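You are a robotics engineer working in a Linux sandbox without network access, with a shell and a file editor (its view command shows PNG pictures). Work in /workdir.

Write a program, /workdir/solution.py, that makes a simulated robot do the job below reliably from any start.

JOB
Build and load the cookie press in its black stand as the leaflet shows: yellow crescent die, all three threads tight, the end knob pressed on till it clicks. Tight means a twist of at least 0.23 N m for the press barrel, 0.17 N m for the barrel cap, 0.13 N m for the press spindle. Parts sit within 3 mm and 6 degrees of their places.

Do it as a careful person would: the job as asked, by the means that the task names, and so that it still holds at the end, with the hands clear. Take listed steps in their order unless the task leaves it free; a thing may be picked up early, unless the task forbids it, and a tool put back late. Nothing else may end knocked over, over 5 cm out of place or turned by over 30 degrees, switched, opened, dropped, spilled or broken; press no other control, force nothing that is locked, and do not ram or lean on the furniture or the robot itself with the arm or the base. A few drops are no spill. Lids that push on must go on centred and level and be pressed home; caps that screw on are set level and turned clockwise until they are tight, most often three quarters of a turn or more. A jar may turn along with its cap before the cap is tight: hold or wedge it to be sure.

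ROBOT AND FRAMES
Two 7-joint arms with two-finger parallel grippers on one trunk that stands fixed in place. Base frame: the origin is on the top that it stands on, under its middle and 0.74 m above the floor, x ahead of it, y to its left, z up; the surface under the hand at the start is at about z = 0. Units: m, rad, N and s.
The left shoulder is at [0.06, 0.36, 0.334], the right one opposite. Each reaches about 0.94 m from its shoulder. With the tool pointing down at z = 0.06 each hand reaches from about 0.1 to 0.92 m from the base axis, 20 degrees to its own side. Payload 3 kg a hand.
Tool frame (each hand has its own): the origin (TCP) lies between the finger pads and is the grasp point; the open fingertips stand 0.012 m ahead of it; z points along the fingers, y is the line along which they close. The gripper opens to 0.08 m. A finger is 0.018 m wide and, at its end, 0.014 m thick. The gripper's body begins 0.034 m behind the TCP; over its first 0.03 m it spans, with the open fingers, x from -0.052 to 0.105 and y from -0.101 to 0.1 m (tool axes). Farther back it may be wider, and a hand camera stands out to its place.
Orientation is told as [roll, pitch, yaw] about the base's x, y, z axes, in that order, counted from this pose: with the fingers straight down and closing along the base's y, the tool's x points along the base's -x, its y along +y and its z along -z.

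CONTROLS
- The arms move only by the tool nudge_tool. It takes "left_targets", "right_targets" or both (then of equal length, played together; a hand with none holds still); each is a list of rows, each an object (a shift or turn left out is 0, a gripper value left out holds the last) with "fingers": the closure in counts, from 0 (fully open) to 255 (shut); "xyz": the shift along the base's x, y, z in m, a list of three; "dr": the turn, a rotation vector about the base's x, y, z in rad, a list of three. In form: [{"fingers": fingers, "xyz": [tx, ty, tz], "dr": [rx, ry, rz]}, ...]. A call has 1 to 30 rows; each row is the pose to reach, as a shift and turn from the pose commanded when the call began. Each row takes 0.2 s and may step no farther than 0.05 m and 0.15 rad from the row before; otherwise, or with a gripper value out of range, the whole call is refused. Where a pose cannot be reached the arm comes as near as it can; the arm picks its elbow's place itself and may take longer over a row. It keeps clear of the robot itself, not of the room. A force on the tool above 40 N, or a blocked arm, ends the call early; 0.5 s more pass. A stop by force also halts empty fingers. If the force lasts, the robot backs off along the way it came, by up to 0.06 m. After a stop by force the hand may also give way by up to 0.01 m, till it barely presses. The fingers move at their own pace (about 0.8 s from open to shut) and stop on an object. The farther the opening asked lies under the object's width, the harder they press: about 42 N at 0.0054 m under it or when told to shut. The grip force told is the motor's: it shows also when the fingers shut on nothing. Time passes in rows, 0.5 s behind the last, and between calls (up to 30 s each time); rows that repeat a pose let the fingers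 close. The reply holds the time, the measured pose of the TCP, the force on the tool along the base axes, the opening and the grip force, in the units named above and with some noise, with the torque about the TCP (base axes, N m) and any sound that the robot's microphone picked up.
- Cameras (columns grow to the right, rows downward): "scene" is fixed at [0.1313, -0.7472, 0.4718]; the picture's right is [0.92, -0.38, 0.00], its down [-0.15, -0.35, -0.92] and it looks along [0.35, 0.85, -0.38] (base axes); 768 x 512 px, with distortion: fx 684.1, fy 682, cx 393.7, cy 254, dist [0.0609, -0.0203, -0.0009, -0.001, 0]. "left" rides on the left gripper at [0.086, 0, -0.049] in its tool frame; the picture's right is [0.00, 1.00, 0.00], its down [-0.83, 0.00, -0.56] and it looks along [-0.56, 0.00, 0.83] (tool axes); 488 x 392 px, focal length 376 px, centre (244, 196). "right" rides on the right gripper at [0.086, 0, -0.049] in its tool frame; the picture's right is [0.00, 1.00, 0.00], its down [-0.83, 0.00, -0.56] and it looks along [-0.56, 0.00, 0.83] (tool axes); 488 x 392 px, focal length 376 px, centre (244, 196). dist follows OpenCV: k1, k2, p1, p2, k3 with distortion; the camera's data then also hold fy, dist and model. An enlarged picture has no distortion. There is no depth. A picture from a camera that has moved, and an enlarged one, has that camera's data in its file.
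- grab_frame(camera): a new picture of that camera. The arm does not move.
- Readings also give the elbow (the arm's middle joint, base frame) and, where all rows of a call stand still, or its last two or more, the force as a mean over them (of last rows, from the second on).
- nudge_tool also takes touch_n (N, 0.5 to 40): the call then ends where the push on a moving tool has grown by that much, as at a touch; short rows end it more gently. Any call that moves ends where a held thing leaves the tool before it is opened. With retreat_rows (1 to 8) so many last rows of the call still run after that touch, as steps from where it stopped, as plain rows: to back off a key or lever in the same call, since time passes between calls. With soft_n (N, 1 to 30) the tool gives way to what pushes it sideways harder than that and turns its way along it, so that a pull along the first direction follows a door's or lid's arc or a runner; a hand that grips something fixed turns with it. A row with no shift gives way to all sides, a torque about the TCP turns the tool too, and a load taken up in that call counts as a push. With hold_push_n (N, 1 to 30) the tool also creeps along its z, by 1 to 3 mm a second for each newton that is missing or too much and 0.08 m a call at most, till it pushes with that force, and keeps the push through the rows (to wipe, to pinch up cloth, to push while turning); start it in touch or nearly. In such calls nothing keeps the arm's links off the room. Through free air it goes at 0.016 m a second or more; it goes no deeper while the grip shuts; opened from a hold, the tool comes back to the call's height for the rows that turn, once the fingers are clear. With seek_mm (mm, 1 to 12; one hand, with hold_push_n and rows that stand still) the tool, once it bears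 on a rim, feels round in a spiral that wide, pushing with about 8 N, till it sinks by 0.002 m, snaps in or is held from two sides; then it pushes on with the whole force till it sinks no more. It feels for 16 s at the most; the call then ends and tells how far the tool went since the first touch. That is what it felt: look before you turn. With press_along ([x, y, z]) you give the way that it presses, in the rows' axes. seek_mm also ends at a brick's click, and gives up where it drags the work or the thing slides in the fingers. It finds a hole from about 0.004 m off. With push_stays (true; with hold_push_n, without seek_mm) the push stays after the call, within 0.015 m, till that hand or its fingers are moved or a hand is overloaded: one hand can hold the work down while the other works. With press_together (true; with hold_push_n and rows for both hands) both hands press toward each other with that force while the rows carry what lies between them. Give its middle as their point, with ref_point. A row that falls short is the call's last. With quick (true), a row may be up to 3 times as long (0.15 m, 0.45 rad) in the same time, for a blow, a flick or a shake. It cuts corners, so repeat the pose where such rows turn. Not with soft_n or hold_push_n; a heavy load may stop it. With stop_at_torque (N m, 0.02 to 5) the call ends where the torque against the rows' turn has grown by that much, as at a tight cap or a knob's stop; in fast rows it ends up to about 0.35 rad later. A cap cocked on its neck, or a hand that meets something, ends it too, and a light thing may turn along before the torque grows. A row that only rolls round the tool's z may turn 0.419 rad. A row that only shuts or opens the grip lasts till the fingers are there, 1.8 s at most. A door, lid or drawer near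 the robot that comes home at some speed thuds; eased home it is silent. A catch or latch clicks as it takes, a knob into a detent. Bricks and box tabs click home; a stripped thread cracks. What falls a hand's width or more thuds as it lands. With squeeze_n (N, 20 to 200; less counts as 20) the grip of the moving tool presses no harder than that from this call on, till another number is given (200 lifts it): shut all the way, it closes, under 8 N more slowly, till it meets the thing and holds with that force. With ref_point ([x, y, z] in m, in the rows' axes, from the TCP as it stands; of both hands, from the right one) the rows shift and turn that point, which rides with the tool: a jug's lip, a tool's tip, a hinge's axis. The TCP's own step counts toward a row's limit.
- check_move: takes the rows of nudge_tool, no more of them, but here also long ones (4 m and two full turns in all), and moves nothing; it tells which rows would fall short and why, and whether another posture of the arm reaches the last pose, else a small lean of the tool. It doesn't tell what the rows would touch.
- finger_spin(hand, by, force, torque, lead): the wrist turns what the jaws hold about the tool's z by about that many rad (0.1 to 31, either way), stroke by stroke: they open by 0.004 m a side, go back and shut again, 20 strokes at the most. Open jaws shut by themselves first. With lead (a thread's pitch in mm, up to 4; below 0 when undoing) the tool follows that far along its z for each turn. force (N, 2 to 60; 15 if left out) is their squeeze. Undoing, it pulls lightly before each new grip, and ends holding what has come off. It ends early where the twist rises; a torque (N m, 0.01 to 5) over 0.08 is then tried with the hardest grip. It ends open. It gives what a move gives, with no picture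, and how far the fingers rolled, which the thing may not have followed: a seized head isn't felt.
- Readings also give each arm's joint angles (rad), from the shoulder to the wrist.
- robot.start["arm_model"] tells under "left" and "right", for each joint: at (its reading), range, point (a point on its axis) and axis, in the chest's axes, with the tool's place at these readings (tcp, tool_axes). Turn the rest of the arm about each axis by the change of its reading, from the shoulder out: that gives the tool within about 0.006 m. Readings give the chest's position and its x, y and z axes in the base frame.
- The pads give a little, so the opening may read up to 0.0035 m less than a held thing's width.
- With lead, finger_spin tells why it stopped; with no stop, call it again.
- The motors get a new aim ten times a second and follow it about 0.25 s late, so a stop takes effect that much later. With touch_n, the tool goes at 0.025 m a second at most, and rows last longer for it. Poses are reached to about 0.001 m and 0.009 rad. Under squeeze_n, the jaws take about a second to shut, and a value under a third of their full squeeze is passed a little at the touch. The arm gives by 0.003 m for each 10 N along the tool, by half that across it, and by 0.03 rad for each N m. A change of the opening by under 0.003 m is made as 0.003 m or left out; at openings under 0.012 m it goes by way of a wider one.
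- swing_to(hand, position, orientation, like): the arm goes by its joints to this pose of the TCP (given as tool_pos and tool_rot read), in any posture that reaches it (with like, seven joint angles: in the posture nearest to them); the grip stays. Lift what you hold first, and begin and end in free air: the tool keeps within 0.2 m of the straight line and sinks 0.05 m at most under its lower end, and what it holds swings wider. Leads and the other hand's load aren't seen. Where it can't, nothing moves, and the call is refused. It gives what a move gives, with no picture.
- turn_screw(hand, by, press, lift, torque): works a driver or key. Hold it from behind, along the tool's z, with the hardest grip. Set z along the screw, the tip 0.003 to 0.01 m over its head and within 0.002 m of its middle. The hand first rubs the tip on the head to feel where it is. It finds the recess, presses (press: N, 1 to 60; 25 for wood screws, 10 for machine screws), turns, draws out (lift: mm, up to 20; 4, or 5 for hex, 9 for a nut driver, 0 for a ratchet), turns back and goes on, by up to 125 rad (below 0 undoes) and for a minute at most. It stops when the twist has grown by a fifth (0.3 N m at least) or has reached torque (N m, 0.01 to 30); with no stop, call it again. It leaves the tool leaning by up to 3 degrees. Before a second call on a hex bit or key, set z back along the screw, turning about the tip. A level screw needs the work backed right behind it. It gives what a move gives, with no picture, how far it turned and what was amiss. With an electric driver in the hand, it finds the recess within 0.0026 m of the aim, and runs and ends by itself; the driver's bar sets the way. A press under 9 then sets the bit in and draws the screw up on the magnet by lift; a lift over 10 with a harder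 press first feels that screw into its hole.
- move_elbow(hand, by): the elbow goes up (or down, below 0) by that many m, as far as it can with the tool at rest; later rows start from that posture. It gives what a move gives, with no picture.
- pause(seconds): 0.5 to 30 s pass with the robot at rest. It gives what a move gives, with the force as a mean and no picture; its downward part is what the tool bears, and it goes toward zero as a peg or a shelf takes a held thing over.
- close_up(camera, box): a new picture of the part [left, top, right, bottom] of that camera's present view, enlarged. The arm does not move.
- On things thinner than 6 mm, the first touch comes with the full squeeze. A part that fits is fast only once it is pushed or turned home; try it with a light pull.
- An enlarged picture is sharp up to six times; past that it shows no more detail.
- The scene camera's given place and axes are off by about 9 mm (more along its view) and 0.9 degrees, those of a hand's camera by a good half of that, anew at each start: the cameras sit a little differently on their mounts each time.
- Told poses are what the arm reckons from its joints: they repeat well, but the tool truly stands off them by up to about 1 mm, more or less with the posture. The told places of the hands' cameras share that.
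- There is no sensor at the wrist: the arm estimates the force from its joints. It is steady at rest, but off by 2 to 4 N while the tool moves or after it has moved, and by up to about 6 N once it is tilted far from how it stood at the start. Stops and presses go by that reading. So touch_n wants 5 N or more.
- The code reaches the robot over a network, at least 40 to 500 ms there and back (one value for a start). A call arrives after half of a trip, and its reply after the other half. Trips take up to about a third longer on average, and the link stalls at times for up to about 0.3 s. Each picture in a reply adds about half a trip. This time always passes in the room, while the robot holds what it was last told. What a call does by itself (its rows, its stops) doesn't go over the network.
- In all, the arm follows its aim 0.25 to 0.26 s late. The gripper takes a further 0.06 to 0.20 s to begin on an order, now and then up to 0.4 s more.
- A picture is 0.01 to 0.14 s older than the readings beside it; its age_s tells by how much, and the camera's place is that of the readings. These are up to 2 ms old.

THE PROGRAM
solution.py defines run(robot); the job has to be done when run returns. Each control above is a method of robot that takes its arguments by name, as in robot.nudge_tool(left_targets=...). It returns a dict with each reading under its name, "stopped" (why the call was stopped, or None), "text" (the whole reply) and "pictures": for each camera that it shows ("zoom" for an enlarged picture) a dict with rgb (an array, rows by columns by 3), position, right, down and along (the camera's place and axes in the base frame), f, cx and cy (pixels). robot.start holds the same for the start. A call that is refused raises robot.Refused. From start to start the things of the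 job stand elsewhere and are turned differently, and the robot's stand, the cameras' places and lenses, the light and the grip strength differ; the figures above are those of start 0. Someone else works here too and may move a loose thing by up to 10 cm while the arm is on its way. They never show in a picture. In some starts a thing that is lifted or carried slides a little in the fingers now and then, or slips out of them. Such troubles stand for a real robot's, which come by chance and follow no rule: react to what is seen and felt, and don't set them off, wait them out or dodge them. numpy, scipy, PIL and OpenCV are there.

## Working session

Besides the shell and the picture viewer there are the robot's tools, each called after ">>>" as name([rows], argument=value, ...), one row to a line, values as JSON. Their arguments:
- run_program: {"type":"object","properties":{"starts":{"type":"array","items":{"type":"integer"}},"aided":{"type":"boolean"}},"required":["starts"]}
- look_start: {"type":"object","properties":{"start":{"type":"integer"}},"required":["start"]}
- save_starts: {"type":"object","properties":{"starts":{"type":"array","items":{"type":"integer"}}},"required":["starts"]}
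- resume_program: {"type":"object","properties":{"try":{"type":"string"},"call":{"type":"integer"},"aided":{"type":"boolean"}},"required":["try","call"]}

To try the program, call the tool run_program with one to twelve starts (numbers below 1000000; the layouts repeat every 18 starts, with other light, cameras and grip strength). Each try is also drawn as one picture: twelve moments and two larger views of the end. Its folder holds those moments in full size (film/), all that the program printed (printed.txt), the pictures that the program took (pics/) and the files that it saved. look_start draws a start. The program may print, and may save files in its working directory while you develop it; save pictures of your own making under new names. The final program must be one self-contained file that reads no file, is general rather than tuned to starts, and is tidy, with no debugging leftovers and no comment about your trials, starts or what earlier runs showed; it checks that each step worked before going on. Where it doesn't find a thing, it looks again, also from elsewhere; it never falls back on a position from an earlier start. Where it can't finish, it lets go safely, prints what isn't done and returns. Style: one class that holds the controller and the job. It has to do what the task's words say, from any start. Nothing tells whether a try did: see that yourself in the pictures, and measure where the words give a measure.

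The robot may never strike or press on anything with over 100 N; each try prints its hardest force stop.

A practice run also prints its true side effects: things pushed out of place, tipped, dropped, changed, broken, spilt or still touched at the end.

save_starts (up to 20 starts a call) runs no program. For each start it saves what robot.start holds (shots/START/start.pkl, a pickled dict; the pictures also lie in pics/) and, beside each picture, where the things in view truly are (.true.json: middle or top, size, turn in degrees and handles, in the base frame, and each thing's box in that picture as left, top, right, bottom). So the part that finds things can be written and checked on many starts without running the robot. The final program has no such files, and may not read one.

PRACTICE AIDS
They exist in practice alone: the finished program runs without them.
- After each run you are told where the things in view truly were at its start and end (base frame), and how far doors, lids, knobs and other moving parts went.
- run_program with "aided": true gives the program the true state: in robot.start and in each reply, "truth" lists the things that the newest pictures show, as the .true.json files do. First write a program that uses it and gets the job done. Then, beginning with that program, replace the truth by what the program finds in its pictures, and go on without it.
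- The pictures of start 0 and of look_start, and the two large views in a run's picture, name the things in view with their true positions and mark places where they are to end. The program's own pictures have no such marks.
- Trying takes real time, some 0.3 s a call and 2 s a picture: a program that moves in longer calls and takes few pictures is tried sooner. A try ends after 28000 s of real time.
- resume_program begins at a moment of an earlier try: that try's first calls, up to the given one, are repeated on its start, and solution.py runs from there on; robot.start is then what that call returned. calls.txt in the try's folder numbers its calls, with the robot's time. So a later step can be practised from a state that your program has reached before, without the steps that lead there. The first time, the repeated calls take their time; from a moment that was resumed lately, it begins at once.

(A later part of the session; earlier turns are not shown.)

```bash
cd /workdir && cat dev/src/10_geom* dev/src/20_motion*
```

```text
def frame(place=(0, 0, 0), turn=(0, 0, 0)):
    """The pose at a place, turned by a rotation vector."""
    pose = np.eye(4)
    pose[:3, :3] = cv2.Rodrigues(np.array(turn, float))[0]
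    pose[:3, 3] = place
    return pose


def rise(height):
    return frame((0, 0, height))


def spin(angle):
    return frame(turn=(0, 0, angle))


def pitch(angle):
    return frame(turn=(0, angle, 0))


def placed(pose, points):
    """Points of a pose's own frame (or of a stack of poses) in the frame outside it."""
    return points @ pose[..., :3, :3].swapaxes(-1, -2) + pose[..., None, :3, 3]


def turn_between(start, goal):
    return Rotation.from_matrix(goal[..., :3, :3] @ start[..., :3, :3].swapaxes(-1, -2)).as_rotvec()


def joint_distance(out, beyond):
    """The signed distance from a prism of what lies so far out from its sides and beyond its ends."""
    return np.where((out > 0) & (beyond > 0), np.hypot(out, beyond), np.maximum(out, beyond))


def prism_distance(prism, points):
    """The signed distance of points from a prism, given in the prism's own frame."""
    bottom, top, across, sides = prism
    x, y = np.abs(points[..., 0]), np.abs(points[..., 1])
    if sides == 4:
        out = np.maximum(x - across[0], y - across[1])
    elif sides == 6:
        out = np.maximum(x, x / 2 + y * .866) - across
    else:
        out = np.hypot(x, y) - across
    return joint_distance(out, np.maximum(bottom - points[..., 2], points[..., 2] - top))


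def distance(prisms, pose, points):
    """The signed distance of points from a body of prisms at a pose."""
    inside = (points - pose[:3, 3]) @ pose[:3, :3]
    return np.min([prism_distance(prism, inside) for prism in prisms], axis=0)


def finger_corners(opening):
    """Points on the edges of the two fingers in the tool frame."""
    return np.array([[(x, side * (opening / 2 + y), z) for x in (-.009, 0, .009)
                      for z, thick in ((.012, .014), (0, .016), (-.012, .022), (-.024, .027))
                      for y in (0, thick)] for side in (-1, 1)])


def hand_balls(opening):
    """Balls (x, y, z, radius) in the tool frame that cover the hand and its camera."""
    fingers = np.pad(finger_corners(opening).reshape(-1, 3), ((0, 0), (0, 1)))
    palm = [(x, y, -.042, .011) for x in (-.014, .014) for y in np.linspace(-.095, .095, 9)]
    body = [(0, y, z, .03) for y in np.linspace(-.078, .078, 5) for z in (-.064, -.085)]
    rest = [(-.04, 0, -.064, .025), (.05, 0, -.078, .018), (.085, 0, -.067, .029),
            (0, 0, -.145, .068), (0, 0, -.207, .065)]
    return np.concatenate([fingers, palm, body, rest])


def tones(rgb):
    """A picture's brightness, red over green and green over blue, as logarithms."""
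    return cv2.GaussianBlur(np.log(np.float32(rgb) + 8), (0, 0), .8) @ np.float32([[0, 1, 0], [1, -1, 0], [0, 1, -1]]).T


def view_pose(target, away, lean, yaw):
    """The tool pose whose camera looks at a target from so far away, leaning off the vertical."""
    tool = spin(yaw) @ pitch(LENS_LEAN - lean) @ DOWN
    sight = np.array([np.sin(lean) * np.cos(yaw), np.sin(lean) * np.sin(yaw), -np.cos(lean)])
    return frame(target - away * sight - tool[:3, :3] @ LENS) @ tool


def prism_edges(prism, eye, spacing):
    """Points along the edges of a prism, and their directions. A round one has its outline from an eye."""
    bottom, top, across, sides = prism
    if sides == 4:
        corners = np.array([(1, 1), (-1, 1), (-1, -1), (1, -1)]) * across
    else:
        count = sides or int(2 * np.pi * across / spacing) + 4
        angles = (np.arange(count) + .5) * 2 * np.pi / count
        corners = np.c_[np.cos(angles), np.sin(angles)] * across / np.cos(np.pi / count)
    uprights = corners
    if not sides:
        angles = np.arctan2(eye[1], eye[0]) + np.arccos(across / max(np.hypot(*eye[:2]), across)) * np.array([-1, 1])
        uprights = np.c_[np.cos(angles), np.sin(angles)] * across
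    starts = np.concatenate([np.c_[corners, np.full(len(corners), z)] for z in (bottom, top)]
                            + [np.c_[uprights, np.full(len(uprights), bottom)]])
    rim = np.c_[np.roll(corners, -1, 0) - corners, np.zeros(len(corners))]
    runs = np.concatenate([rim, rim, np.tile([0, 0, top - bottom], (len(uprights), 1))])
    lengths = np.linalg.norm(runs, axis=1)
    counts = np.maximum(np.int32(lengths / spacing), 1)
    edge = np.repeat(np.arange(len(runs)), counts)
    along = (np.arange(len(edge)) - (np.cumsum(counts) - counts)[edge] + .5) / counts[edge]
    return starts[edge] + runs[edge] * along[:, None], (runs / lengths[:, None])[edge]


def visible_edges(shape, eye, spacing):
    """The points and directions of a shape's edges that an eye sees, all in the shape's frame."""
    edges = ([prism_edges(prism, eye, spacing) for prism in shape['solid']]
             + [prism_edges(hole, eye, spacing * min(hole[2] / .012, 1)) for hole in shape['holes']])
    points, directions = (np.concatenate(column) for column in zip(*edges))
    sight = (eye - points) / np.linalg.norm(eye - points, axis=1, keepdims=True)
    rays = points + sight * np.r_[0, .0005, .0015:.058:.0028][:, None, None]
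    depth = depth_in(shape, rays)
    seen = ((depth.min(0) > -.0001) | shape.get('clear', False)) & (np.abs(depth[0]) < .0001)
    return points[seen], directions[seen]


def height_of(shape):
    return max(prism[1] for prism in shape['solid'])


def corners_of(prisms, spacing=.006):
    """Points on the edges of a body's prisms."""
    return np.concatenate([prism_edges(prism, np.array([1., 0, 0]), spacing)[0] for prism in prisms])


def depth_in(shape, points):
    """The signed distance of points from a shape with its holes, in the shape's frame."""
    return np.max([distance(shape['solid'], np.eye(4), points)]
                  + [-prism_distance(hole, points) for hole in shape['holes']], axis=0)


@functools.cache
def templates(name):
    """The ways in which a part may rest: poses over the origin, and the map's entries that speak for each.

    An entry is a layer of the map, a level and a shift in cells. There are three sets for each pose:
    the edges, the part's own colour, and the surroundings, which should not have that colour.
    """
    shape = PARTS[name]
    corners = corners_of(shape['solid'])
    spacing = len(corners) * .006 / 110
    cloud = np.random.default_rng(0).uniform(corners.min(0), corners.max(0), (4000, 3))
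    inner = cloud[depth_in(dict(shape, holes=[]) if name == 'barrel' else shape, cloud) < -.0006][:30]
    colour = 4 + COLOURS.index(shape['colour'])
    found = []
    for tilt in shape['tilts']:
        tipped = frame(turn=(tilt, 0, 0)) @ spin(np.pi / 6 * (shape['solid'][0][3] == 6)) @ rise(-height_of(shape) / 2)
        tipped = rise(-placed(tipped, corners)[:, 2].min()) @ tipped
        points, directions = visible_edges(shape, (np.array([0, 0, 3]) - tipped[:3, 3]) @ tipped[:3, :3], spacing)
        points, directions = placed(tipped, points), directions @ tipped[:3, :3].T
        points, directions = (column[np.abs(directions[:, 2]) < .8] for column in (points, directions))
        normals = np.cross(directions, (0, 0, 1))
        beside = np.r_[points + .006 * normals, points - .006 * normals]
        plumb = beside + np.arange(-.11, .11, .003)[:, None, None] * (0, 0, 1)
        outer = beside[distance(shape['solid'], tipped, plumb).min(0) > .003]
        alike = np.sin(tilt) < .1 and not shape['solid'][0][3]
        for yaw in np.linspace(0, 2 * np.pi, 1 if alike else int(800 * np.abs(points[:, :2]).max()) + 4, endpoint=False):
            layers = np.round((np.arctan2(normals[:, 1], normals[:, 0]) + yaw) * 4 / np.pi) % 4
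            sets = []
            for layer, places in ((layers, points), (colour, placed(tipped, inner)), (-1, outer[::len(outer) // 24 + 1])):
                cells = np.round(placed(spin(yaw), places)[:, (2, 0, 1)] / (LEVEL, CELL, CELL))
                sets.append(np.int32(np.c_[np.broadcast_to(layer, len(cells)), cells]))
            found.append((spin(yaw) @ tipped, sets))
    return found


def middle_of(name, pose):
    return placed(pose, np.array([[0, 0, height_of(PARTS[name]) / 2]]))[0]


def underside_of(name, pose):
    return placed(pose, corners_of(PARTS[name]['solid']))[:, 2].min()


def tilt_of(pose):
    return np.arccos(np.clip(pose[..., 2, 2], -1, 1))


def reversed_pose(name, pose):
    """A part's pose, turned end for end about its middle."""
    return pose @ rise(height_of(PARTS[name])) @ frame(turn=(np.pi, 0, 0))


def part_balls(name, grip):
    """Balls in the tool frame on the edges of a part that is held at a pose."""
    return np.pad(placed(grip, corners_of(PARTS[name]['solid'], .015)), ((0, 0), (0, 1)))


def yaw_of(pose):
    return np.arctan2(pose[1, 0], pose[0, 0])


def centred(name, grip):
    """A part's pose in the tool once the fingers have closed on it: its axis lies midway between them."""
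    axis = grip[:3, 2] * (1, 0, 1)
    grip = frame(turn=np.cross(grip[:3, 2], axis / np.linalg.norm(axis))) @ grip
    return frame((0, -grip[1, 3], 0)) @ grip


class CookiePress:
    """The controller of both arms, and the job."""

    def __init__(self, robot):
        self.robot = robot
        self.now = robot.start
        self.chest = np.array(robot.start['chest position'])
        self.arm = {hand: {key: np.array(value, float) for key, value in model.items()}
                    for hand, model in robot.start['arm_model'].items()}
        for arm in self.arm.values():
            arm['range'][5, 0] = .25  # folded farther, the hand would come too near the forearm
        self.mount = {hand: np.eye(4) for hand in SIDE}  # corrections of the cameras' told poses
        self.fixtures = [(TRUNK, np.eye(4))] + [(ARM_BASE, frame((*arm['point'][0, :2], 0)))
                                                for arm in self.arm.values()]
        self.wall = max(.54, *(self.tool(hand)[0, 3] for hand in SIDE)) + .07  # no hand goes farther ahead
        self.white = None  # each camera's colour cast
        self.stand = None
        self.leaflets = []  # the poses of their feet
        self.clutter = None  # for each cell of the map and each height, how far off the nearest clutter is
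        self.spots = []  # free, level places
        self.where = {}  # the pose of each part that stands somewhere
        self.done = []  # the parts that are home
        self.held = None  # the hand that holds a part, the part's name and its pose in the tool
        self.width = None  # that of the held part between the fingers
        self.fastened = False  # whether the part in work was felt to tighten or heard to click
        self.tried = []  # the tool's poses as it took, pushed or put down that part
        self.misses = 0  # how many grasps in a row ran into something
        self.surveys = 0  # how often the table has been looked over

    # Readings and plain moves

    def call(self, control, **arguments):
        self.now = getattr(self.robot, control)(**arguments)
        return self.now

    def joints(self, hand):
        return np.array(self.now[hand + '_joint angles'])

    def tool(self, hand):
        turn = Rotation.from_euler('xyz', self.now[hand + '_tool_rot']).as_rotvec()
        return frame(self.now[hand + '_tool_pos'], turn) @ DOWN

    def glide(self, hand, goal, step=.015, **options):
        """Moves the tool straight to a pose. Returns why it was stopped, if it was."""
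        start = self.tool(hand)
        shift, turn = goal[:3, 3] - start[:3, 3], turn_between(start, goal)
        count = int(np.clip(max(np.linalg.norm(shift) / step, np.linalg.norm(turn) / .1) + 1, 1, 30))
        rows = [{'xyz': list(shift * part), 'dr': list(turn * part)}
                for part in np.arange(1, count + 1) / count]
        return self.call('nudge_tool', **{hand + '_targets': rows}, **options)['stopped']

    def settle(self, hand, goal):
        """Moves the tool through free air to a pose, and takes up what it falls short by."""
        for _ in range(3):
            stopped = self.glide(hand, goal)
            tool = self.tool(hand)
            miss = max(np.linalg.norm((goal - tool)[:3, 3]), .08 * np.linalg.norm(turn_between(tool, goal)))
            if stopped or miss < .0008:
                break
        if stopped or miss > .003:
            raise RuntimeError(f'the {hand} hand did not get to its place: {stopped or "it fell short"}')

    def open_to(self, hand, opening, **options):
        counts = int(round(255 * (1 - np.clip(opening / FULL_OPENING, 0, 1))))
        self.call('nudge_tool', **{hand + '_targets': [{'fingers': counts}] * 3}, **options)

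    # Kinematics and free space

    def forward(self, hand, joints):
        """The tool's poses, and the points and axes of the joints, for rows of joint angles."""
        arm = self.arm[hand]
        link = np.tile(frame(self.chest), (len(joints), 1, 1))
        points, axes = [], []
        for angles, point, axis in zip((joints - arm['at']).T, arm['point'], arm['axis']):
            points.append(placed(link, point[None])[:, 0])
            axes.append(link[:, :3, :3] @ axis)
            link[:, :3, :3] = link[:, :3, :3] @ Rotation.from_rotvec(np.outer(angles, axis)).as_matrix()
            link[:, :3, 3] = points[-1] - link[:, :3, :3] @ point
        tool = frame(arm['tcp'], Rotation.from_matrix(arm['tool_axes'].T).as_rotvec())
        return link @ tool, np.stack(points, 1), np.stack(axes, 1)

    def inverse(self, hand, goals, joints, ease=.3):
        """Joint angles for tool poses, from first guesses, and a cost: inf where out of reach.

        With some ease, the elbow gives way to keep the joints off their stops.
        """
        (low, high), first = self.arm[hand]['range'].T, joints
        for left in range(40, -1, -1):
            tools, points, axes = self.forward(hand, joints)
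            miss = np.c_[goals[:, :3, 3] - tools[:, :3, 3], .3 * turn_between(tools, goals)]
            rates = np.concatenate([np.cross(axes, tools[:, None, :3, 3] - points), .3 * axes], 2)
            grade = rates.swapaxes(1, 2) @ rates
            outward = (2 * joints - low - high) / (high - low)
            drift = -ease * (outward ** 7 + (joints - first) * [0, 0, .3, 0, 0, 0, 0]) * (left > 8)
            wanted = miss - np.einsum('nji,nj->ni', rates, drift)
            step = drift + (rates @ np.linalg.solve(grade + 3e-4 * np.eye(6), wanted[..., None]))[..., 0]
            step /= np.maximum(1, np.abs(step).max(1, keepdims=True) / .4)
            joints = np.clip(joints + step, low + .04, high - .04)
        slack = np.minimum(joints - low, high - joints)
        stiffest = np.sqrt(np.abs(np.linalg.eigvalsh(grade)[:, 0]))
        cost = (np.maximum(0, 1 - slack / .45).sum(1) * 3 + np.maximum(0, 1 - stiffest / .07) * 6
                + .4 * np.abs(joints[:, 2]) + .3 * np.abs(joints[:, 4]))
        return joints, np.where(np.linalg.norm(miss, axis=1) < .001, cost, np.inf)

    def gap(self, points, without=()):
        """How far points are from the nearest thing, leaving out the parts named."""
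        bodies = self.fixtures + [(PARTS[name]['solid'], pose) for name, pose in self.where.items()
                                  if name not in without]
        gaps = [distance(prisms, pose, points) for prisms, pose in bodies]
        gaps += [points[..., 2], self.wall - points[..., 0]]
        if self.clutter is None:  # nothing is known of the table yet, so keep well above it
            gaps.append(points[..., 2] - np.clip(points[..., 0] - .26, .13, .28))
        else:
            cells = np.clip(np.int32((points - GRID_CORNER)[..., :2] / CELL + .5), 0, np.array(GRID) - 1)
            gaps.append(joint_distance(self.clutter[cells[..., 0], cells[..., 1]], points[..., 2:] - TOPS).min(-1))
        return np.min(gaps, axis=0)

    def balls(self, hand):
        """The balls that cover a hand as it is now, with what it holds."""
        balls = hand_balls(self.now[hand + '_opening'])
        if self.held and self.held[0] == hand:
            balls = np.r_[balls, part_balls(*self.held[1:])]
        return balls

    def hand_gap(self, tools, balls, without=()):
        return (self.gap(placed(tools, balls[:, :3]), without) - balls[:, 3]).min(-1)

    def arm_balls(self, hand, joints):
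        """The middles of the balls that cover an arm, for rows of joint angles."""
        tools, points, axes = self.forward(hand, joints)
        shoulder, elbow, wrist = points[:, 1:2], points[:, 3:4], points[:, 4:5]
        return np.concatenate([shoulder + np.array([[-.07], [0], [.07]]) * axes[:, 1:2], (shoulder + elbow) / 2,
                               elbow + np.array([[0], [.2], [.4], [.55], [.75], [1]]) * (wrist - elbow),
                               wrist + .07 * axes[:, 5:6], placed(tools, np.array([[0, 0, -.215], [0, 0, -.07]]))], 1)

    def arm_gap(self, hand, joints, parked=True):
        """How much room the forearm and wrist have from the nearest thing, and the arm from the other arm."""
        other, = set(SIDE) - {hand}
        ours, radii = self.arm_balls(hand, joints)[:, 4:], ARM_RADII[4:]
        theirs = self.arm_balls(other, (PARKED if parked else self.joints(other))[None])
        apart = np.linalg.norm(ours[:, :, None] - theirs, axis=-1) - radii[:, None] - ARM_RADII
        return np.minimum((self.gap(ours) - radii)[:, :-1].min(1), apart.min((1, 2)))

    def postures(self, hand, goals):
        """The best free posture for each tool pose, and its cost: inf where there is none."""
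        goals, now, arm = np.array(goals), self.joints(hand), self.arm[hand]
        guesses = [now] + [[-.7 * elbow, .8, elbow, 2, -.8 * elbow, 1, roll]
                           for elbow in (-1.3, -.4, .4, 1.3) for roll in (-2.4, .8)]
        count, seeds = len(guesses), np.tile(guesses, (len(goals), 1, 1))
        wrists = placed(goals, np.array([[0, 0, -.2]]))[:, 0] - arm['point'][0]
        seeds[:, 1:, 0] += (np.arctan2(wrists[:, 1], wrists[:, 0]) * arm['axis'][0, 2])[:, None]
        joints, cost = self.inverse(hand, np.repeat(goals, count, 0), seeds.reshape(-1, 7))
        cost += np.abs(joints - now) @ [.4, .4, .3, .3, .3, .3, .15]
        room = self.arm_gap(hand, joints)
        cost += np.where(room < .01, np.inf, 150 * np.maximum(.03 - room, 0))
        best = cost.reshape(-1, count).argmin(1) + count * np.arange(len(goals))
        return joints[best], cost[best]

    def route(self, hand, goal):
        """Postures between which the joints can go straight, from now to a goal; None if blocked."""
        ends, balls = np.array([self.joints(hand), goal]), self.balls(hand)
        tools = self.forward(hand, ends)[0]
        nodes = [ends]
        for shift in ((0, 0, .04), (0, 0, .09), (0, 0, .16), (0, 0, .26), (-.07, 0, .06)):
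            shifted, cost = self.inverse(hand, frame(shift) @ tools, ends, ease=0)
            nodes.append(shifted[np.isfinite(cost)])
        over = [frame((.33, y * SIDE[hand], .38)) @ spin(yaw) @ DOWN for y in (0, .3) for yaw in (-1, 1)]
        high, cost = self.postures(hand, over)
        nodes = np.concatenate(nodes + [high[np.isfinite(cost)]])

        def room(path):
            """The room to spare in each posture, and where over the table the hand's balls are."""
            poses = self.forward(hand, path)[0]
            return (np.minimum(self.hand_gap(poses, balls) - .012, self.arm_gap(hand, path, parked=False)),
                    placed(poses, balls[::7, :3])[..., :2])

        room_at_ends, at_ends = room(ends)

        @functools.cache
        def free(a, b):
            spare, places = room(np.linspace(nodes[a], nodes[b], int(np.abs(nodes[b] - nodes[a]).max() / .025) + 4))
            away = np.linalg.norm(places[:, None] - at_ends, axis=-1).max(-1)
            as_tight = room_at_ends - .001 + .3 * np.maximum(away - .05, 0)  # only near an end that is tight itself
            return (spare >= np.minimum(as_tight.min(1), 0)).all()

        ways = [(0, *via, 1) for count in range(4)
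                for via in itertools.permutations(range(2, len(nodes)), count)]
        ways.sort(key=lambda way: np.linalg.norm(np.diff(nodes[list(way)], axis=0), axis=1).sum() + .5 * len(way))
        for way in ways:
            if all(free(a, b) for a, b in zip(way, way[1:])):
                return nodes[list(way[1:])]
        return None

    def swing(self, hand, joints):
        """Goes straight in the joints to a posture, in as many hops as keep the tool near a line."""
        path = np.linspace(self.joints(hand), joints, 11)
        tools = self.forward(hand, path)[0]
        places = tools[:, :3, 3]
        strays = np.linalg.norm(places - np.linspace(places[0], places[-1], 11), axis=1).max()
        if strays > .15 or min(places[0, 2], places[-1, 2]) - places[:, 2].min() > .03:
            self.swing(hand, path[5])
            return self.swing(hand, joints)
        angles = Rotation.from_matrix((tools[-1] @ DOWN)[:3, :3]).as_euler('xyz')
        stopped = self.call('swing_to', hand=hand, position=list(places[-1]), orientation=list(angles),
                            like=list(joints))['stopped']
        if stopped:
            raise RuntimeError(f'the {hand} arm was stopped on its way: {stopped}')

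    def travel(self, hand, joints):
        """Takes an arm through free air to a posture. Tells whether there was a way."""
        way = self.route(hand, joints)
        if way is None:
            return False
        try:
            for posture in way:
                self.swing(hand, posture)
        except self.robot.Refused:
            return False
        return True

    def withdraw(self, hand):
        """Takes a hand 6 cm back along its fingers, or with a load straight up; the other way if that one is blocked."""
        tool, balls = self.tool(hand), hand_balls(self.now[hand + '_opening'])
        ways = [[tool @ rise(-far), rise(far) @ tool] for far in (.015, .03, .06)]
        room = self.hand_gap(np.array(ways), balls).min(0) - min(self.hand_gap(tool, balls), 0)
        way = int(bool(self.held))
        if room[way] < -.001:
            way = np.argmax(room)
        if room[way] > -.003:
            self.glide(hand, ways[-1][way], step=.008)

    def park(self, hand):
        """Takes an arm up and out to its own side, unless it is there."""
        if np.abs(self.joints(hand) - PARKED).max() > .25 and not self.travel(hand, PARKED):
            raise RuntimeError(f'the {hand} arm finds no way aside')

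    def reach(self, goals, extra=0, hands=tuple(SIDE)):
        """Takes a hand to the cheapest tool pose that it can get to. Returns the hand and the pose's index, or None."""
        choices = []
        for hand in hands:
            free = np.flatnonzero(self.hand_gap(np.array(goals), self.balls(hand)) > .006)
            if len(free):
                joints, cost = self.postures(hand, np.array(goals)[free])
                choices += zip(cost + np.broadcast_to(extra, len(goals))[free], itertools.repeat(hand), free, joints)
        for cost, hand, index, joints in sorted(choices, key=lambda choice: choice[0])[:8]:
            if np.isfinite(cost):
                self.park(*set(SIDE) - {hand})
                if self.travel(hand, joints):
                    return hand, index
        return None
```

```bash
cd /workdir && cat dev/src/30_vision* dev/src/35_fit* dev/src/50_look*
```

```text
    # Pictures

    def picture(self, hand, target=None, size=None):
        """A picture of a hand's camera; with a target, enlarged to so wide a field round it."""
        if target is None:
            shot = self.robot.grab_frame(camera=hand)['pictures'][hand]
        else:
            x, y, depth = (target - placed(self.tool(hand), LENS[None])[0]) @ (self.tool(hand) @ EYE)[:3, :3]
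            half = np.minimum(FOCAL * size / depth / 2 * VIEW / VIEW[1], VIEW / 2)
            middle = np.clip(VIEW / 2 + FOCAL * np.array([x, y]) / depth, half, VIEW - half)
            box = [int(round(edge)) for edge in (*(middle - half), *(middle + half))]
            shot = self.robot.close_up(camera=hand, box=box)['pictures']['zoom']
        axes = Rotation.from_matrix(np.c_[shot['right'], shot['down'], shot['along']]).as_rotvec()
        view = {'hand': hand, 'told': frame(shot['position'], axes), 'rgb': np.asarray(shot['rgb']),
                'lens': np.array([[shot['f'], 0, shot['cx'] - .5], [0, shot['f'], shot['cy'] - .5], [0, 0, 1]]),
                'tool': self.tool(hand), 'opening': self.now[hand + '_opening']}
        clear = np.ones(view['rgb'].shape[:2], np.uint8)
        for finger in placed(view['tool'], finger_corners(view['opening'])):
            cv2.fillConvexPoly(clear, cv2.convexHull(np.int32(self.project(view, finger))), 0)
        view['clear'] = cv2.erode(clear, np.ones((9, 9))) > 0
        view['contrast'] = np.float32(view['rgb'] @ np.array([[.33, .33, .33], [1, -1, 0], [0, 1, -1]]).T)
        view['contrast'][~view['clear']] = np.nan
        return view

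    def balance(self, views):
        """Takes the hue that most of a survey shows, that of the table, for each camera's white."""
        self.white = {hand: np.median([tones(view['rgb'])[::8, ::8, 1:] for view in views if view['hand'] == hand],
                                      axis=(0, 1, 2)) for hand in SIDE}

    def sort_colours(self, view):
        """Notes where a view shows each colour, wood, and anything but wood or table."""
        tone = tones(view['rgb'])
        light, red, yellow = np.moveaxis(tone - (np.percentile(tone[..., 0], 75), *self.white[view['hand']]), 2, 0)
        warm, strength = red + yellow + .15 * light, np.hypot(red, yellow)
        black = (light < -.6) & (warm < -.12) & (strength < .25)
        view['wood'] = (yellow > .08) & (red > .4 * yellow) & (red < 1.2 * yellow)
        view['things'] = ~view['wood'] & ((warm < -.07) | (strength > .2))
        view['colours'] = np.dstack([(red > .3) & (yellow < .6 * red),
                                     (yellow > .22) & (red > 0) & (red < .4 * yellow), black,
                                     (strength < .25) & (light > -.55), (strength < .14) & (warm < -.04) & ~black])

    def camera(self, view):
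        return view['told'] @ self.mount[view['hand']]

    def project(self, view, points):
        camera = self.camera(view)
        rays = (points - camera[:3, 3]) @ camera[:3, :3] @ view['lens'].T
        return rays[..., :2] / np.maximum(rays[..., 2:], 1e-6)

    def from_above(self, view, image, corner, cell, shape):
        """An image of a view, laid on a level grid (x down, y across) that starts at a corner."""
        camera = self.camera(view)
        onto = view['lens'] @ camera[:3, :3].T @ np.c_[(0, cell, 0), (cell, 0, 0), corner - camera[:3, 3]]
        return cv2.warpPerspective(image, onto, tuple(shape[::-1]), flags=cv2.INTER_LINEAR | cv2.WARP_INVERSE_MAP)

    def match_stand(self, view, corner, cell, shape, half):
        """A view's brightness on a grid, and how well the stand's plate with its screws fits at each place."""
        offsets = np.abs(np.mgrid[-half:half + 1, -half:half + 1]) * cell
        plate = np.float32(offsets.max(0) > .042) + .7 * np.float32(np.hypot(*(offsets - SCREWS[0, 0])) < .004)
        grey = self.from_above(view, np.float32(view['rgb']).mean(2), corner, cell, shape)
        return grey, np.pad(cv2.matchTemplate(grey, plate, cv2.TM_CCOEFF_NORMED), half)

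    def find_stand(self, views):
        corner = np.array([0, -.5, SCREWS[0, 2]])
        score = sum(np.maximum(self.match_stand(view, corner, .002, (300, 500), 24)[1] - .5, 0) for view in views)
        return np.r_[corner[:2] + .002 * np.array(ndimage.maximum_position(cv2.GaussianBlur(score, (0, 0), 3))), 0]

    def screw_heads(self, view, stand):
        """The screws of the stand that a view shows, as pairs of their number and their pixel."""
        cell, corner = .0003, stand + (-.069, -.069, SCREWS[0, 2])
        grey, score = self.match_stand(view, corner, cell, (460, 460), 132)
        middle = np.array(ndimage.maximum_position(score))
        heads = []
        for number, screw in enumerate(SCREWS if score.max() > .4 else []):
            centre = middle + screw[:2] / cell
            patch = cv2.GaussianBlur(cv2.getRectSubPix(grey, (51, 51), centre[::-1].tolist()), (0, 0), 1)
            level = .65 * np.percentile(patch, 25) + .35 * np.median(patch[19:32, 19:32])
            labels, _ = ndimage.label(patch > level)
            head = ndimage.binary_fill_holes(labels == labels[25, 25])
            if labels[25, 25] and .0033 < np.sqrt(head.sum() / np.pi) * cell < .0046:
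                place = corner + np.r_[(centre - 25 + ndimage.center_of_mass(head)) * cell, 0]
                heads.append((number, self.project(view, place)))
        return heads

    def fit_mount(self, hand, views, stand):
        """Fits a camera's place on its hand, and the stand's pose, to the screws in some views."""
        def misses(values):
            self.mount[hand] = frame(values[:3], values[3:6])
            screws = placed(frame((*values[6:8], 0), (0, 0, values[8])), SCREWS)
            off = [(self.project(view, screws[number]) - pixel) / view['lens'][0, 0]
                   * np.linalg.norm(view['told'][:3, 3] - stand) for view, number, pixel in sightings]
            return np.r_[np.ravel(off), .02 * values[:3], .005 * values[3:6]] * 1000

        values = np.r_[np.zeros(6), stand[:2], 0]
        for _ in range(3):  # the better the camera is known, the more screws are found
            sightings = [(view, *head) for view in views for head in self.screw_heads(view, np.r_[values[6:8], 0])]
            values = least_squares(misses, values, loss='soft_l1', f_scale=.2, x_scale=.001).x
            good = np.hypot(*misses(values)[:-6].reshape(-1, 2).T) < .7
        return frame((*values[6:8], 0), (0, 0, values[8])) if good.sum() >= 16 else None

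    # Fitting shapes to pictures

    def edge_matches(self, view, shape, pose, reach):
        """Looks across each visible edge of a shape, as far as reach, for an edge in a picture.

        Returns the edges' points, the normals of the planes of sight on which they should lie,
        how far they are off these planes, and how distinct the edges found are.
        """
        eye = self.camera(view)[:3, 3]
        points, directions = visible_edges(shape, (eye - pose[:3, 3]) @ pose[:3, :3], .002)
        points, directions = placed(pose, points), directions @ pose[:3, :3].T
        if np.hypot(*(pose - self.stand)[:2, 3]) < .03:  # the press may hide some of it
            rays = points + (eye - points) * (.002 * np.arange(1, 14) ** 2)[:, None, None]
            seen = points[:, 2] > shape.get('sunk', -1)
            for other in set(self.done) - {'barrel'}:
                seen &= depth_in(PARTS[other], placed(np.linalg.inv(self.where[other]), rays)).min(0) > -.0005
            points, directions = points[seen], directions[seen]
        if not len(points):
            return points, points, np.zeros(0), np.zeros(0)
        normals = np.cross(directions, points - eye)
        normals /= np.linalg.norm(normals, axis=1, keepdims=True)
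        pixel = np.linalg.norm(pose[:3, 3] - eye) / view['lens'][0, 0]
        step = max(pixel / 2, reach / 14)
        offsets = np.arange(-int(reach / step) - 5, int(reach / step) + 6) * step
        lines = points[:, None] + normals[:, None] * offsets[:, None]
        pixels = np.float32([self.project(view, lines + directions[:, None] * side) for side in (-.0005, .0005)])
        profiles = sum(cv2.remap(view['contrast'], row, None, cv2.INTER_LINEAR, borderValue=[np.nan] * 4)
                       for row in pixels) / 2
        slopes = ndimage.gaussian_filter1d(profiles, max(.8 * pixel / step, .7), axis=1, order=1)
        shown = np.isfinite(slopes).all((1, 2))
        slopes = np.linalg.norm(slopes, axis=2) / (profiles[..., 0].mean(1, keepdims=True) + 40)
        slopes = np.nan_to_num(slopes) * max(2.5 * pixel / step, 2)
        middle = slopes[:, 1:-1]
        peaks = (middle >= slopes[:, :-2]) & (middle > slopes[:, 2:])
        worth = peaks * middle / (middle + .1) * np.exp(-(offsets[1:-1] / reach) ** 2)
        best = worth.argmax(1)
        before, peak, after = (slopes[np.arange(len(best)), best + shift] for shift in range(3))
        off = offsets[best + 1] + step * np.clip((after - before) / (4 * peak - 2 * before - 2 * after + 1e-9), -.5, .5)
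        distinct = (worth.max(1) > 0) * peak ** 2 / (peak ** 2 + .04 ** 2)
        return points[shown], normals[shown], off[shown], distinct[shown]

    def fit(self, shape, pose, views, reaches, slack=(.01,) * 3 + (.3,) * 3, about=None):
        """Moves a shape from a pose until its edges lie on those of some views, each of which may be a little off.

        The slack tells how far the pose may be off along and about the axes of the frame given,
        else those of the shape's middle. Returns the pose and how well each of its edge points was found.
        """
        about = pose @ rise(height_of(shape) / 2) if about is None else about
        slack = np.r_[slack, np.full(3 * len(views), .0003 if len(views) > 1 else 1e-6)]
        start, moved = pose, np.zeros(len(slack))
        for reach in reaches:
            matches = [self.edge_matches(view, shape, frame(shift) @ pose, reach)
                       for view, shift in zip(views, moved[6:].reshape(-1, 3))]
            points, normals, off, distinct = (np.concatenate(column) for column in zip(*matches))
            if len(points) < 12:
                return pose, np.zeros(1)
            rates = np.c_[normals @ about[:3, :3], np.cross(points - about[:3, 3], normals) @ about[:3, :3],
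                          block_diag(*(match[1] for match in matches))]
            wanted, left = off + rates @ moved, off
            for spread in reach * np.array([1, .6, .4, .3]):
                weights = distinct / (1 + (left / spread) ** 2) ** 2 / (3 * spread) ** 2
                moved = np.linalg.solve(rates.T * weights @ rates + np.diag(slack ** -2), rates.T * weights @ wanted)
                left = wanted - rates @ moved
            pose = about @ frame(moved[:3], moved[3:6]) @ np.linalg.inv(about) @ start
        return pose, distinct * np.exp(-(left / reaches[-1] * 2) ** 2)

    def believable(self, name, pose, views):
        """Tells whether a part can lie as a fit has it, and shows its colour there if that is a strong one."""
        shape = PARTS[name]
        if underside_of(name, pose) < -.005 or name == 'barrel' and self.on_press(name, pose) and abs(pose[2, 2]) < .8:
            return False
        if shape['colour'] not in ('red', 'yellow'):
            return True
        shown = [view['colours'][self.outline(view, [(shape['solid'], pose)], 0), COLOURS.index(shape['colour'])]
                 for view in views]
        return any(pixels.sum() > .15 * len(pixels) for pixels in shown)

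    def best_fit(self, name, poses, views):
        """The pose of a part that close views bear out best, starting from each of some. None if there is none."""
        shape, fits = PARTS[name], []
        for view in views:
            self.sort_colours(view)
        for _ in range(3):
            for start in poses:
                pose, found = self.fit(shape, start, views, (.006, .004, .003, .002, .0012, .0008))
                spare = found - (.28 if shape.get('clear') else .44)
                fits.append((max(spare.sum(), spare.mean()), pose))
            fits.sort(key=lambda fit: -fit[0])
            score, pose = next((fit for fit in fits if self.believable(name, fit[1], views)), (0, None))
            if pose is None:
                return None
            # The fit may have caught on the wrong edges, so it starts anew from all round the best so far.
            poses = [nudged for sign in (-1, 1) for nudged in (
                pose @ spin(.4 * sign), pose @ rise(.012 * sign), *(frame(shift) @ pose for shift in .007 * sign * np.eye(3)))]
        if score <= 0:
            return None
        return reversed_pose(name, pose) if shape.get('reversible') and pose[2, 2] < 0 else pose

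    # Looking for things

    def survey(self):
        """Pictures of the whole table from above; each survey takes them from other places."""
        shift = np.array([(0, 0, 0), (-.02, .04, .02), (0, -.04, .02)][self.surveys % 3])
        self.surveys += 1
        return [self.picture(hand) for hand, places in SURVEY.items() for *place, lean in places
                if self.reach([view_pose(place + shift, 0, lean, 0)], hands=[hand])]

    def look_round(self, target, size, count, lean, ranges, hands=tuple(SIDE), without=()):
        """Enlarged pictures of a place, each from another side: at about that lean, and the first range if possible."""
        aways, leans, yaws = np.reshape(np.meshgrid(ranges, lean * np.array([.3, .9, 1.45]),
                                                    np.arange(12) * np.pi / 6), (3, -1))
        goals = np.array([view_pose(target, *view) for view in zip(aways, leans, yaws)])
        sights = (placed(goals, LENS[None])[:, 0] - target) / aways[:, None]
        cost = 3 * np.abs(leans - lean) + 5 * (aways != ranges[0])
        if self.clutter is not None:
            cost += 8 * (self.gap(target + sights[:, None] * np.arange(.035, .2, .005)[:, None], without).min(1) < .005)
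        views = []
        for _ in range(count):
            choice = self.reach(goals, cost, hands)
            if choice:
                views.append(self.picture(choice[0], target, size))
                cost = cost + 10 * np.maximum(1 - np.linalg.norm(sights - sights[choice[1]], axis=1) / lean / 1.6, 0)
        return views

    def calibrate(self, hand, stand, survey):
        """Looks at the stand from all round to learn how a camera sits. Returns the stand's pose or None."""
        views = [view for view in survey if view['hand'] == hand]
        for count, ranges in ((3, (.39, .34)), (4, (.26, .3))):
            views += self.look_round(stand, .14, count, .3, ranges, [hand])
        return self.fit_mount(hand, views, stand)

    def set_up(self):
        """Finds the stand, calibrates the cameras and maps the table."""
        for hand in SIDE:
            tool = self.tool(hand)
            self.glide(hand, rise(max(.4 - tool[2, 3], 0)) @ tool, step=.04)
        for _ in range(3):
            views = self.survey()
            stand = self.find_stand(views)
            poses = [self.calibrate(hand, stand, views) for hand in SIDE]
            if all(pose is not None for pose in poses):
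                break
        else:
            raise RuntimeError('the stand was not found')
        self.stand = frame((poses[0] + poses[1])[:3, 3] / 2) @ spin((yaw_of(poses[0]) + yaw_of(poses[1])) / 2)
        self.fixtures.append((STAND, self.stand))
        self.balance(views)
        self.leaflets = self.find_leaflets(views)
        self.fixtures += [(LEAFLET, foot @ pitch(LEAFLET_LEAN) @ frame((.086, 0, 0))) for foot in self.leaflets]
        self.wall = max((foot[0, 3] + .19 for foot in self.leaflets), default=self.wall)
        self.map_table(views)
        while len(self.where) < len(PARTS) and self.surveys < 3:
            self.map_table(self.survey())
        spindle = self.where.get('spindle')
        if spindle is not None and tilt_of(spindle) < .2:
            self.fixtures.append((HOLDER, frame((*spindle[:2, 3], BOARD))))

    def on_press(self, name, pose=None):
        middle = middle_of(name, self.where[name] if pose is None else pose)
        return np.hypot(*(middle - self.stand[:3, 3])[:2]) < .03

    def likely_poses(self, name):
        """Poses that a part may have in the place where it is thought to be."""
        shape, pose = PARTS[name], self.where[name]
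        place, rests = middle_of(name, pose)[:2], [rest for rest, _ in templates(name)]
        rests = rests[::1 + (len(rests) > 60)]
        poses = [pose, reversed_pose(name, pose)]
        poses += [frame((*place, max(underside_of(name, pose), BOARD / 2))) @ rest for rest in rests]
        if self.on_press(name):
            poses += [frame((*place, height)) @ rest for rest in rests if tilt_of(rest) < .1
                      for height in np.linspace(shape['seat'], shape['entry'], 4)]
        return poses

    def study(self, name):
        """Looks closely where a part is thought to be and notes its pose. Tells whether it is there."""
        size = 2 * np.abs(corners_of(PARTS[name]['solid']) - (0, 0, height_of(PARTS[name]) / 2)).max() + .05
        views = self.look_round(middle_of(name, self.where[name]), size, 2 if self.on_press(name) else 3, .55,
                                (.24, .36), without=[name, *self.done])
        for _ in range(2):  # where it isn't quite in its place, the first fit may mistake how it lies
            pose = self.best_fit(name, self.likely_poses(name), views) if len(views) > 1 else None
            expected = middle_of(name, self.where.pop(name))
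            if pose is None:
                return False
            self.where[name] = pose
            if np.linalg.norm((middle_of(name, pose) - expected)[:2]) < .002:
                break
        if tilt_of(pose) < .08 and not self.on_press(name):  # it stands on level ground
            self.where[name] = frame(middle_of(name, pose)) @ spin(yaw_of(pose)) @ rise(-height_of(PARTS[name]) / 2)
        return True

    def find(self, name):
        """Makes sure where a part is: where it was last, else anywhere on the table, else on the press."""
        for _ in range(3):
            if name in self.where and self.study(name):
                return True
            views, wrong = self.survey(), []
            while len(wrong) < 3:
                self.map_table(views, {name: wrong})
                if name not in self.where:
                    break
                wrong.append(middle_of(name, self.where[name]))
                if self.study(name):
                    return True
            self.where[name] = self.seats(name)[0]
        return False
```

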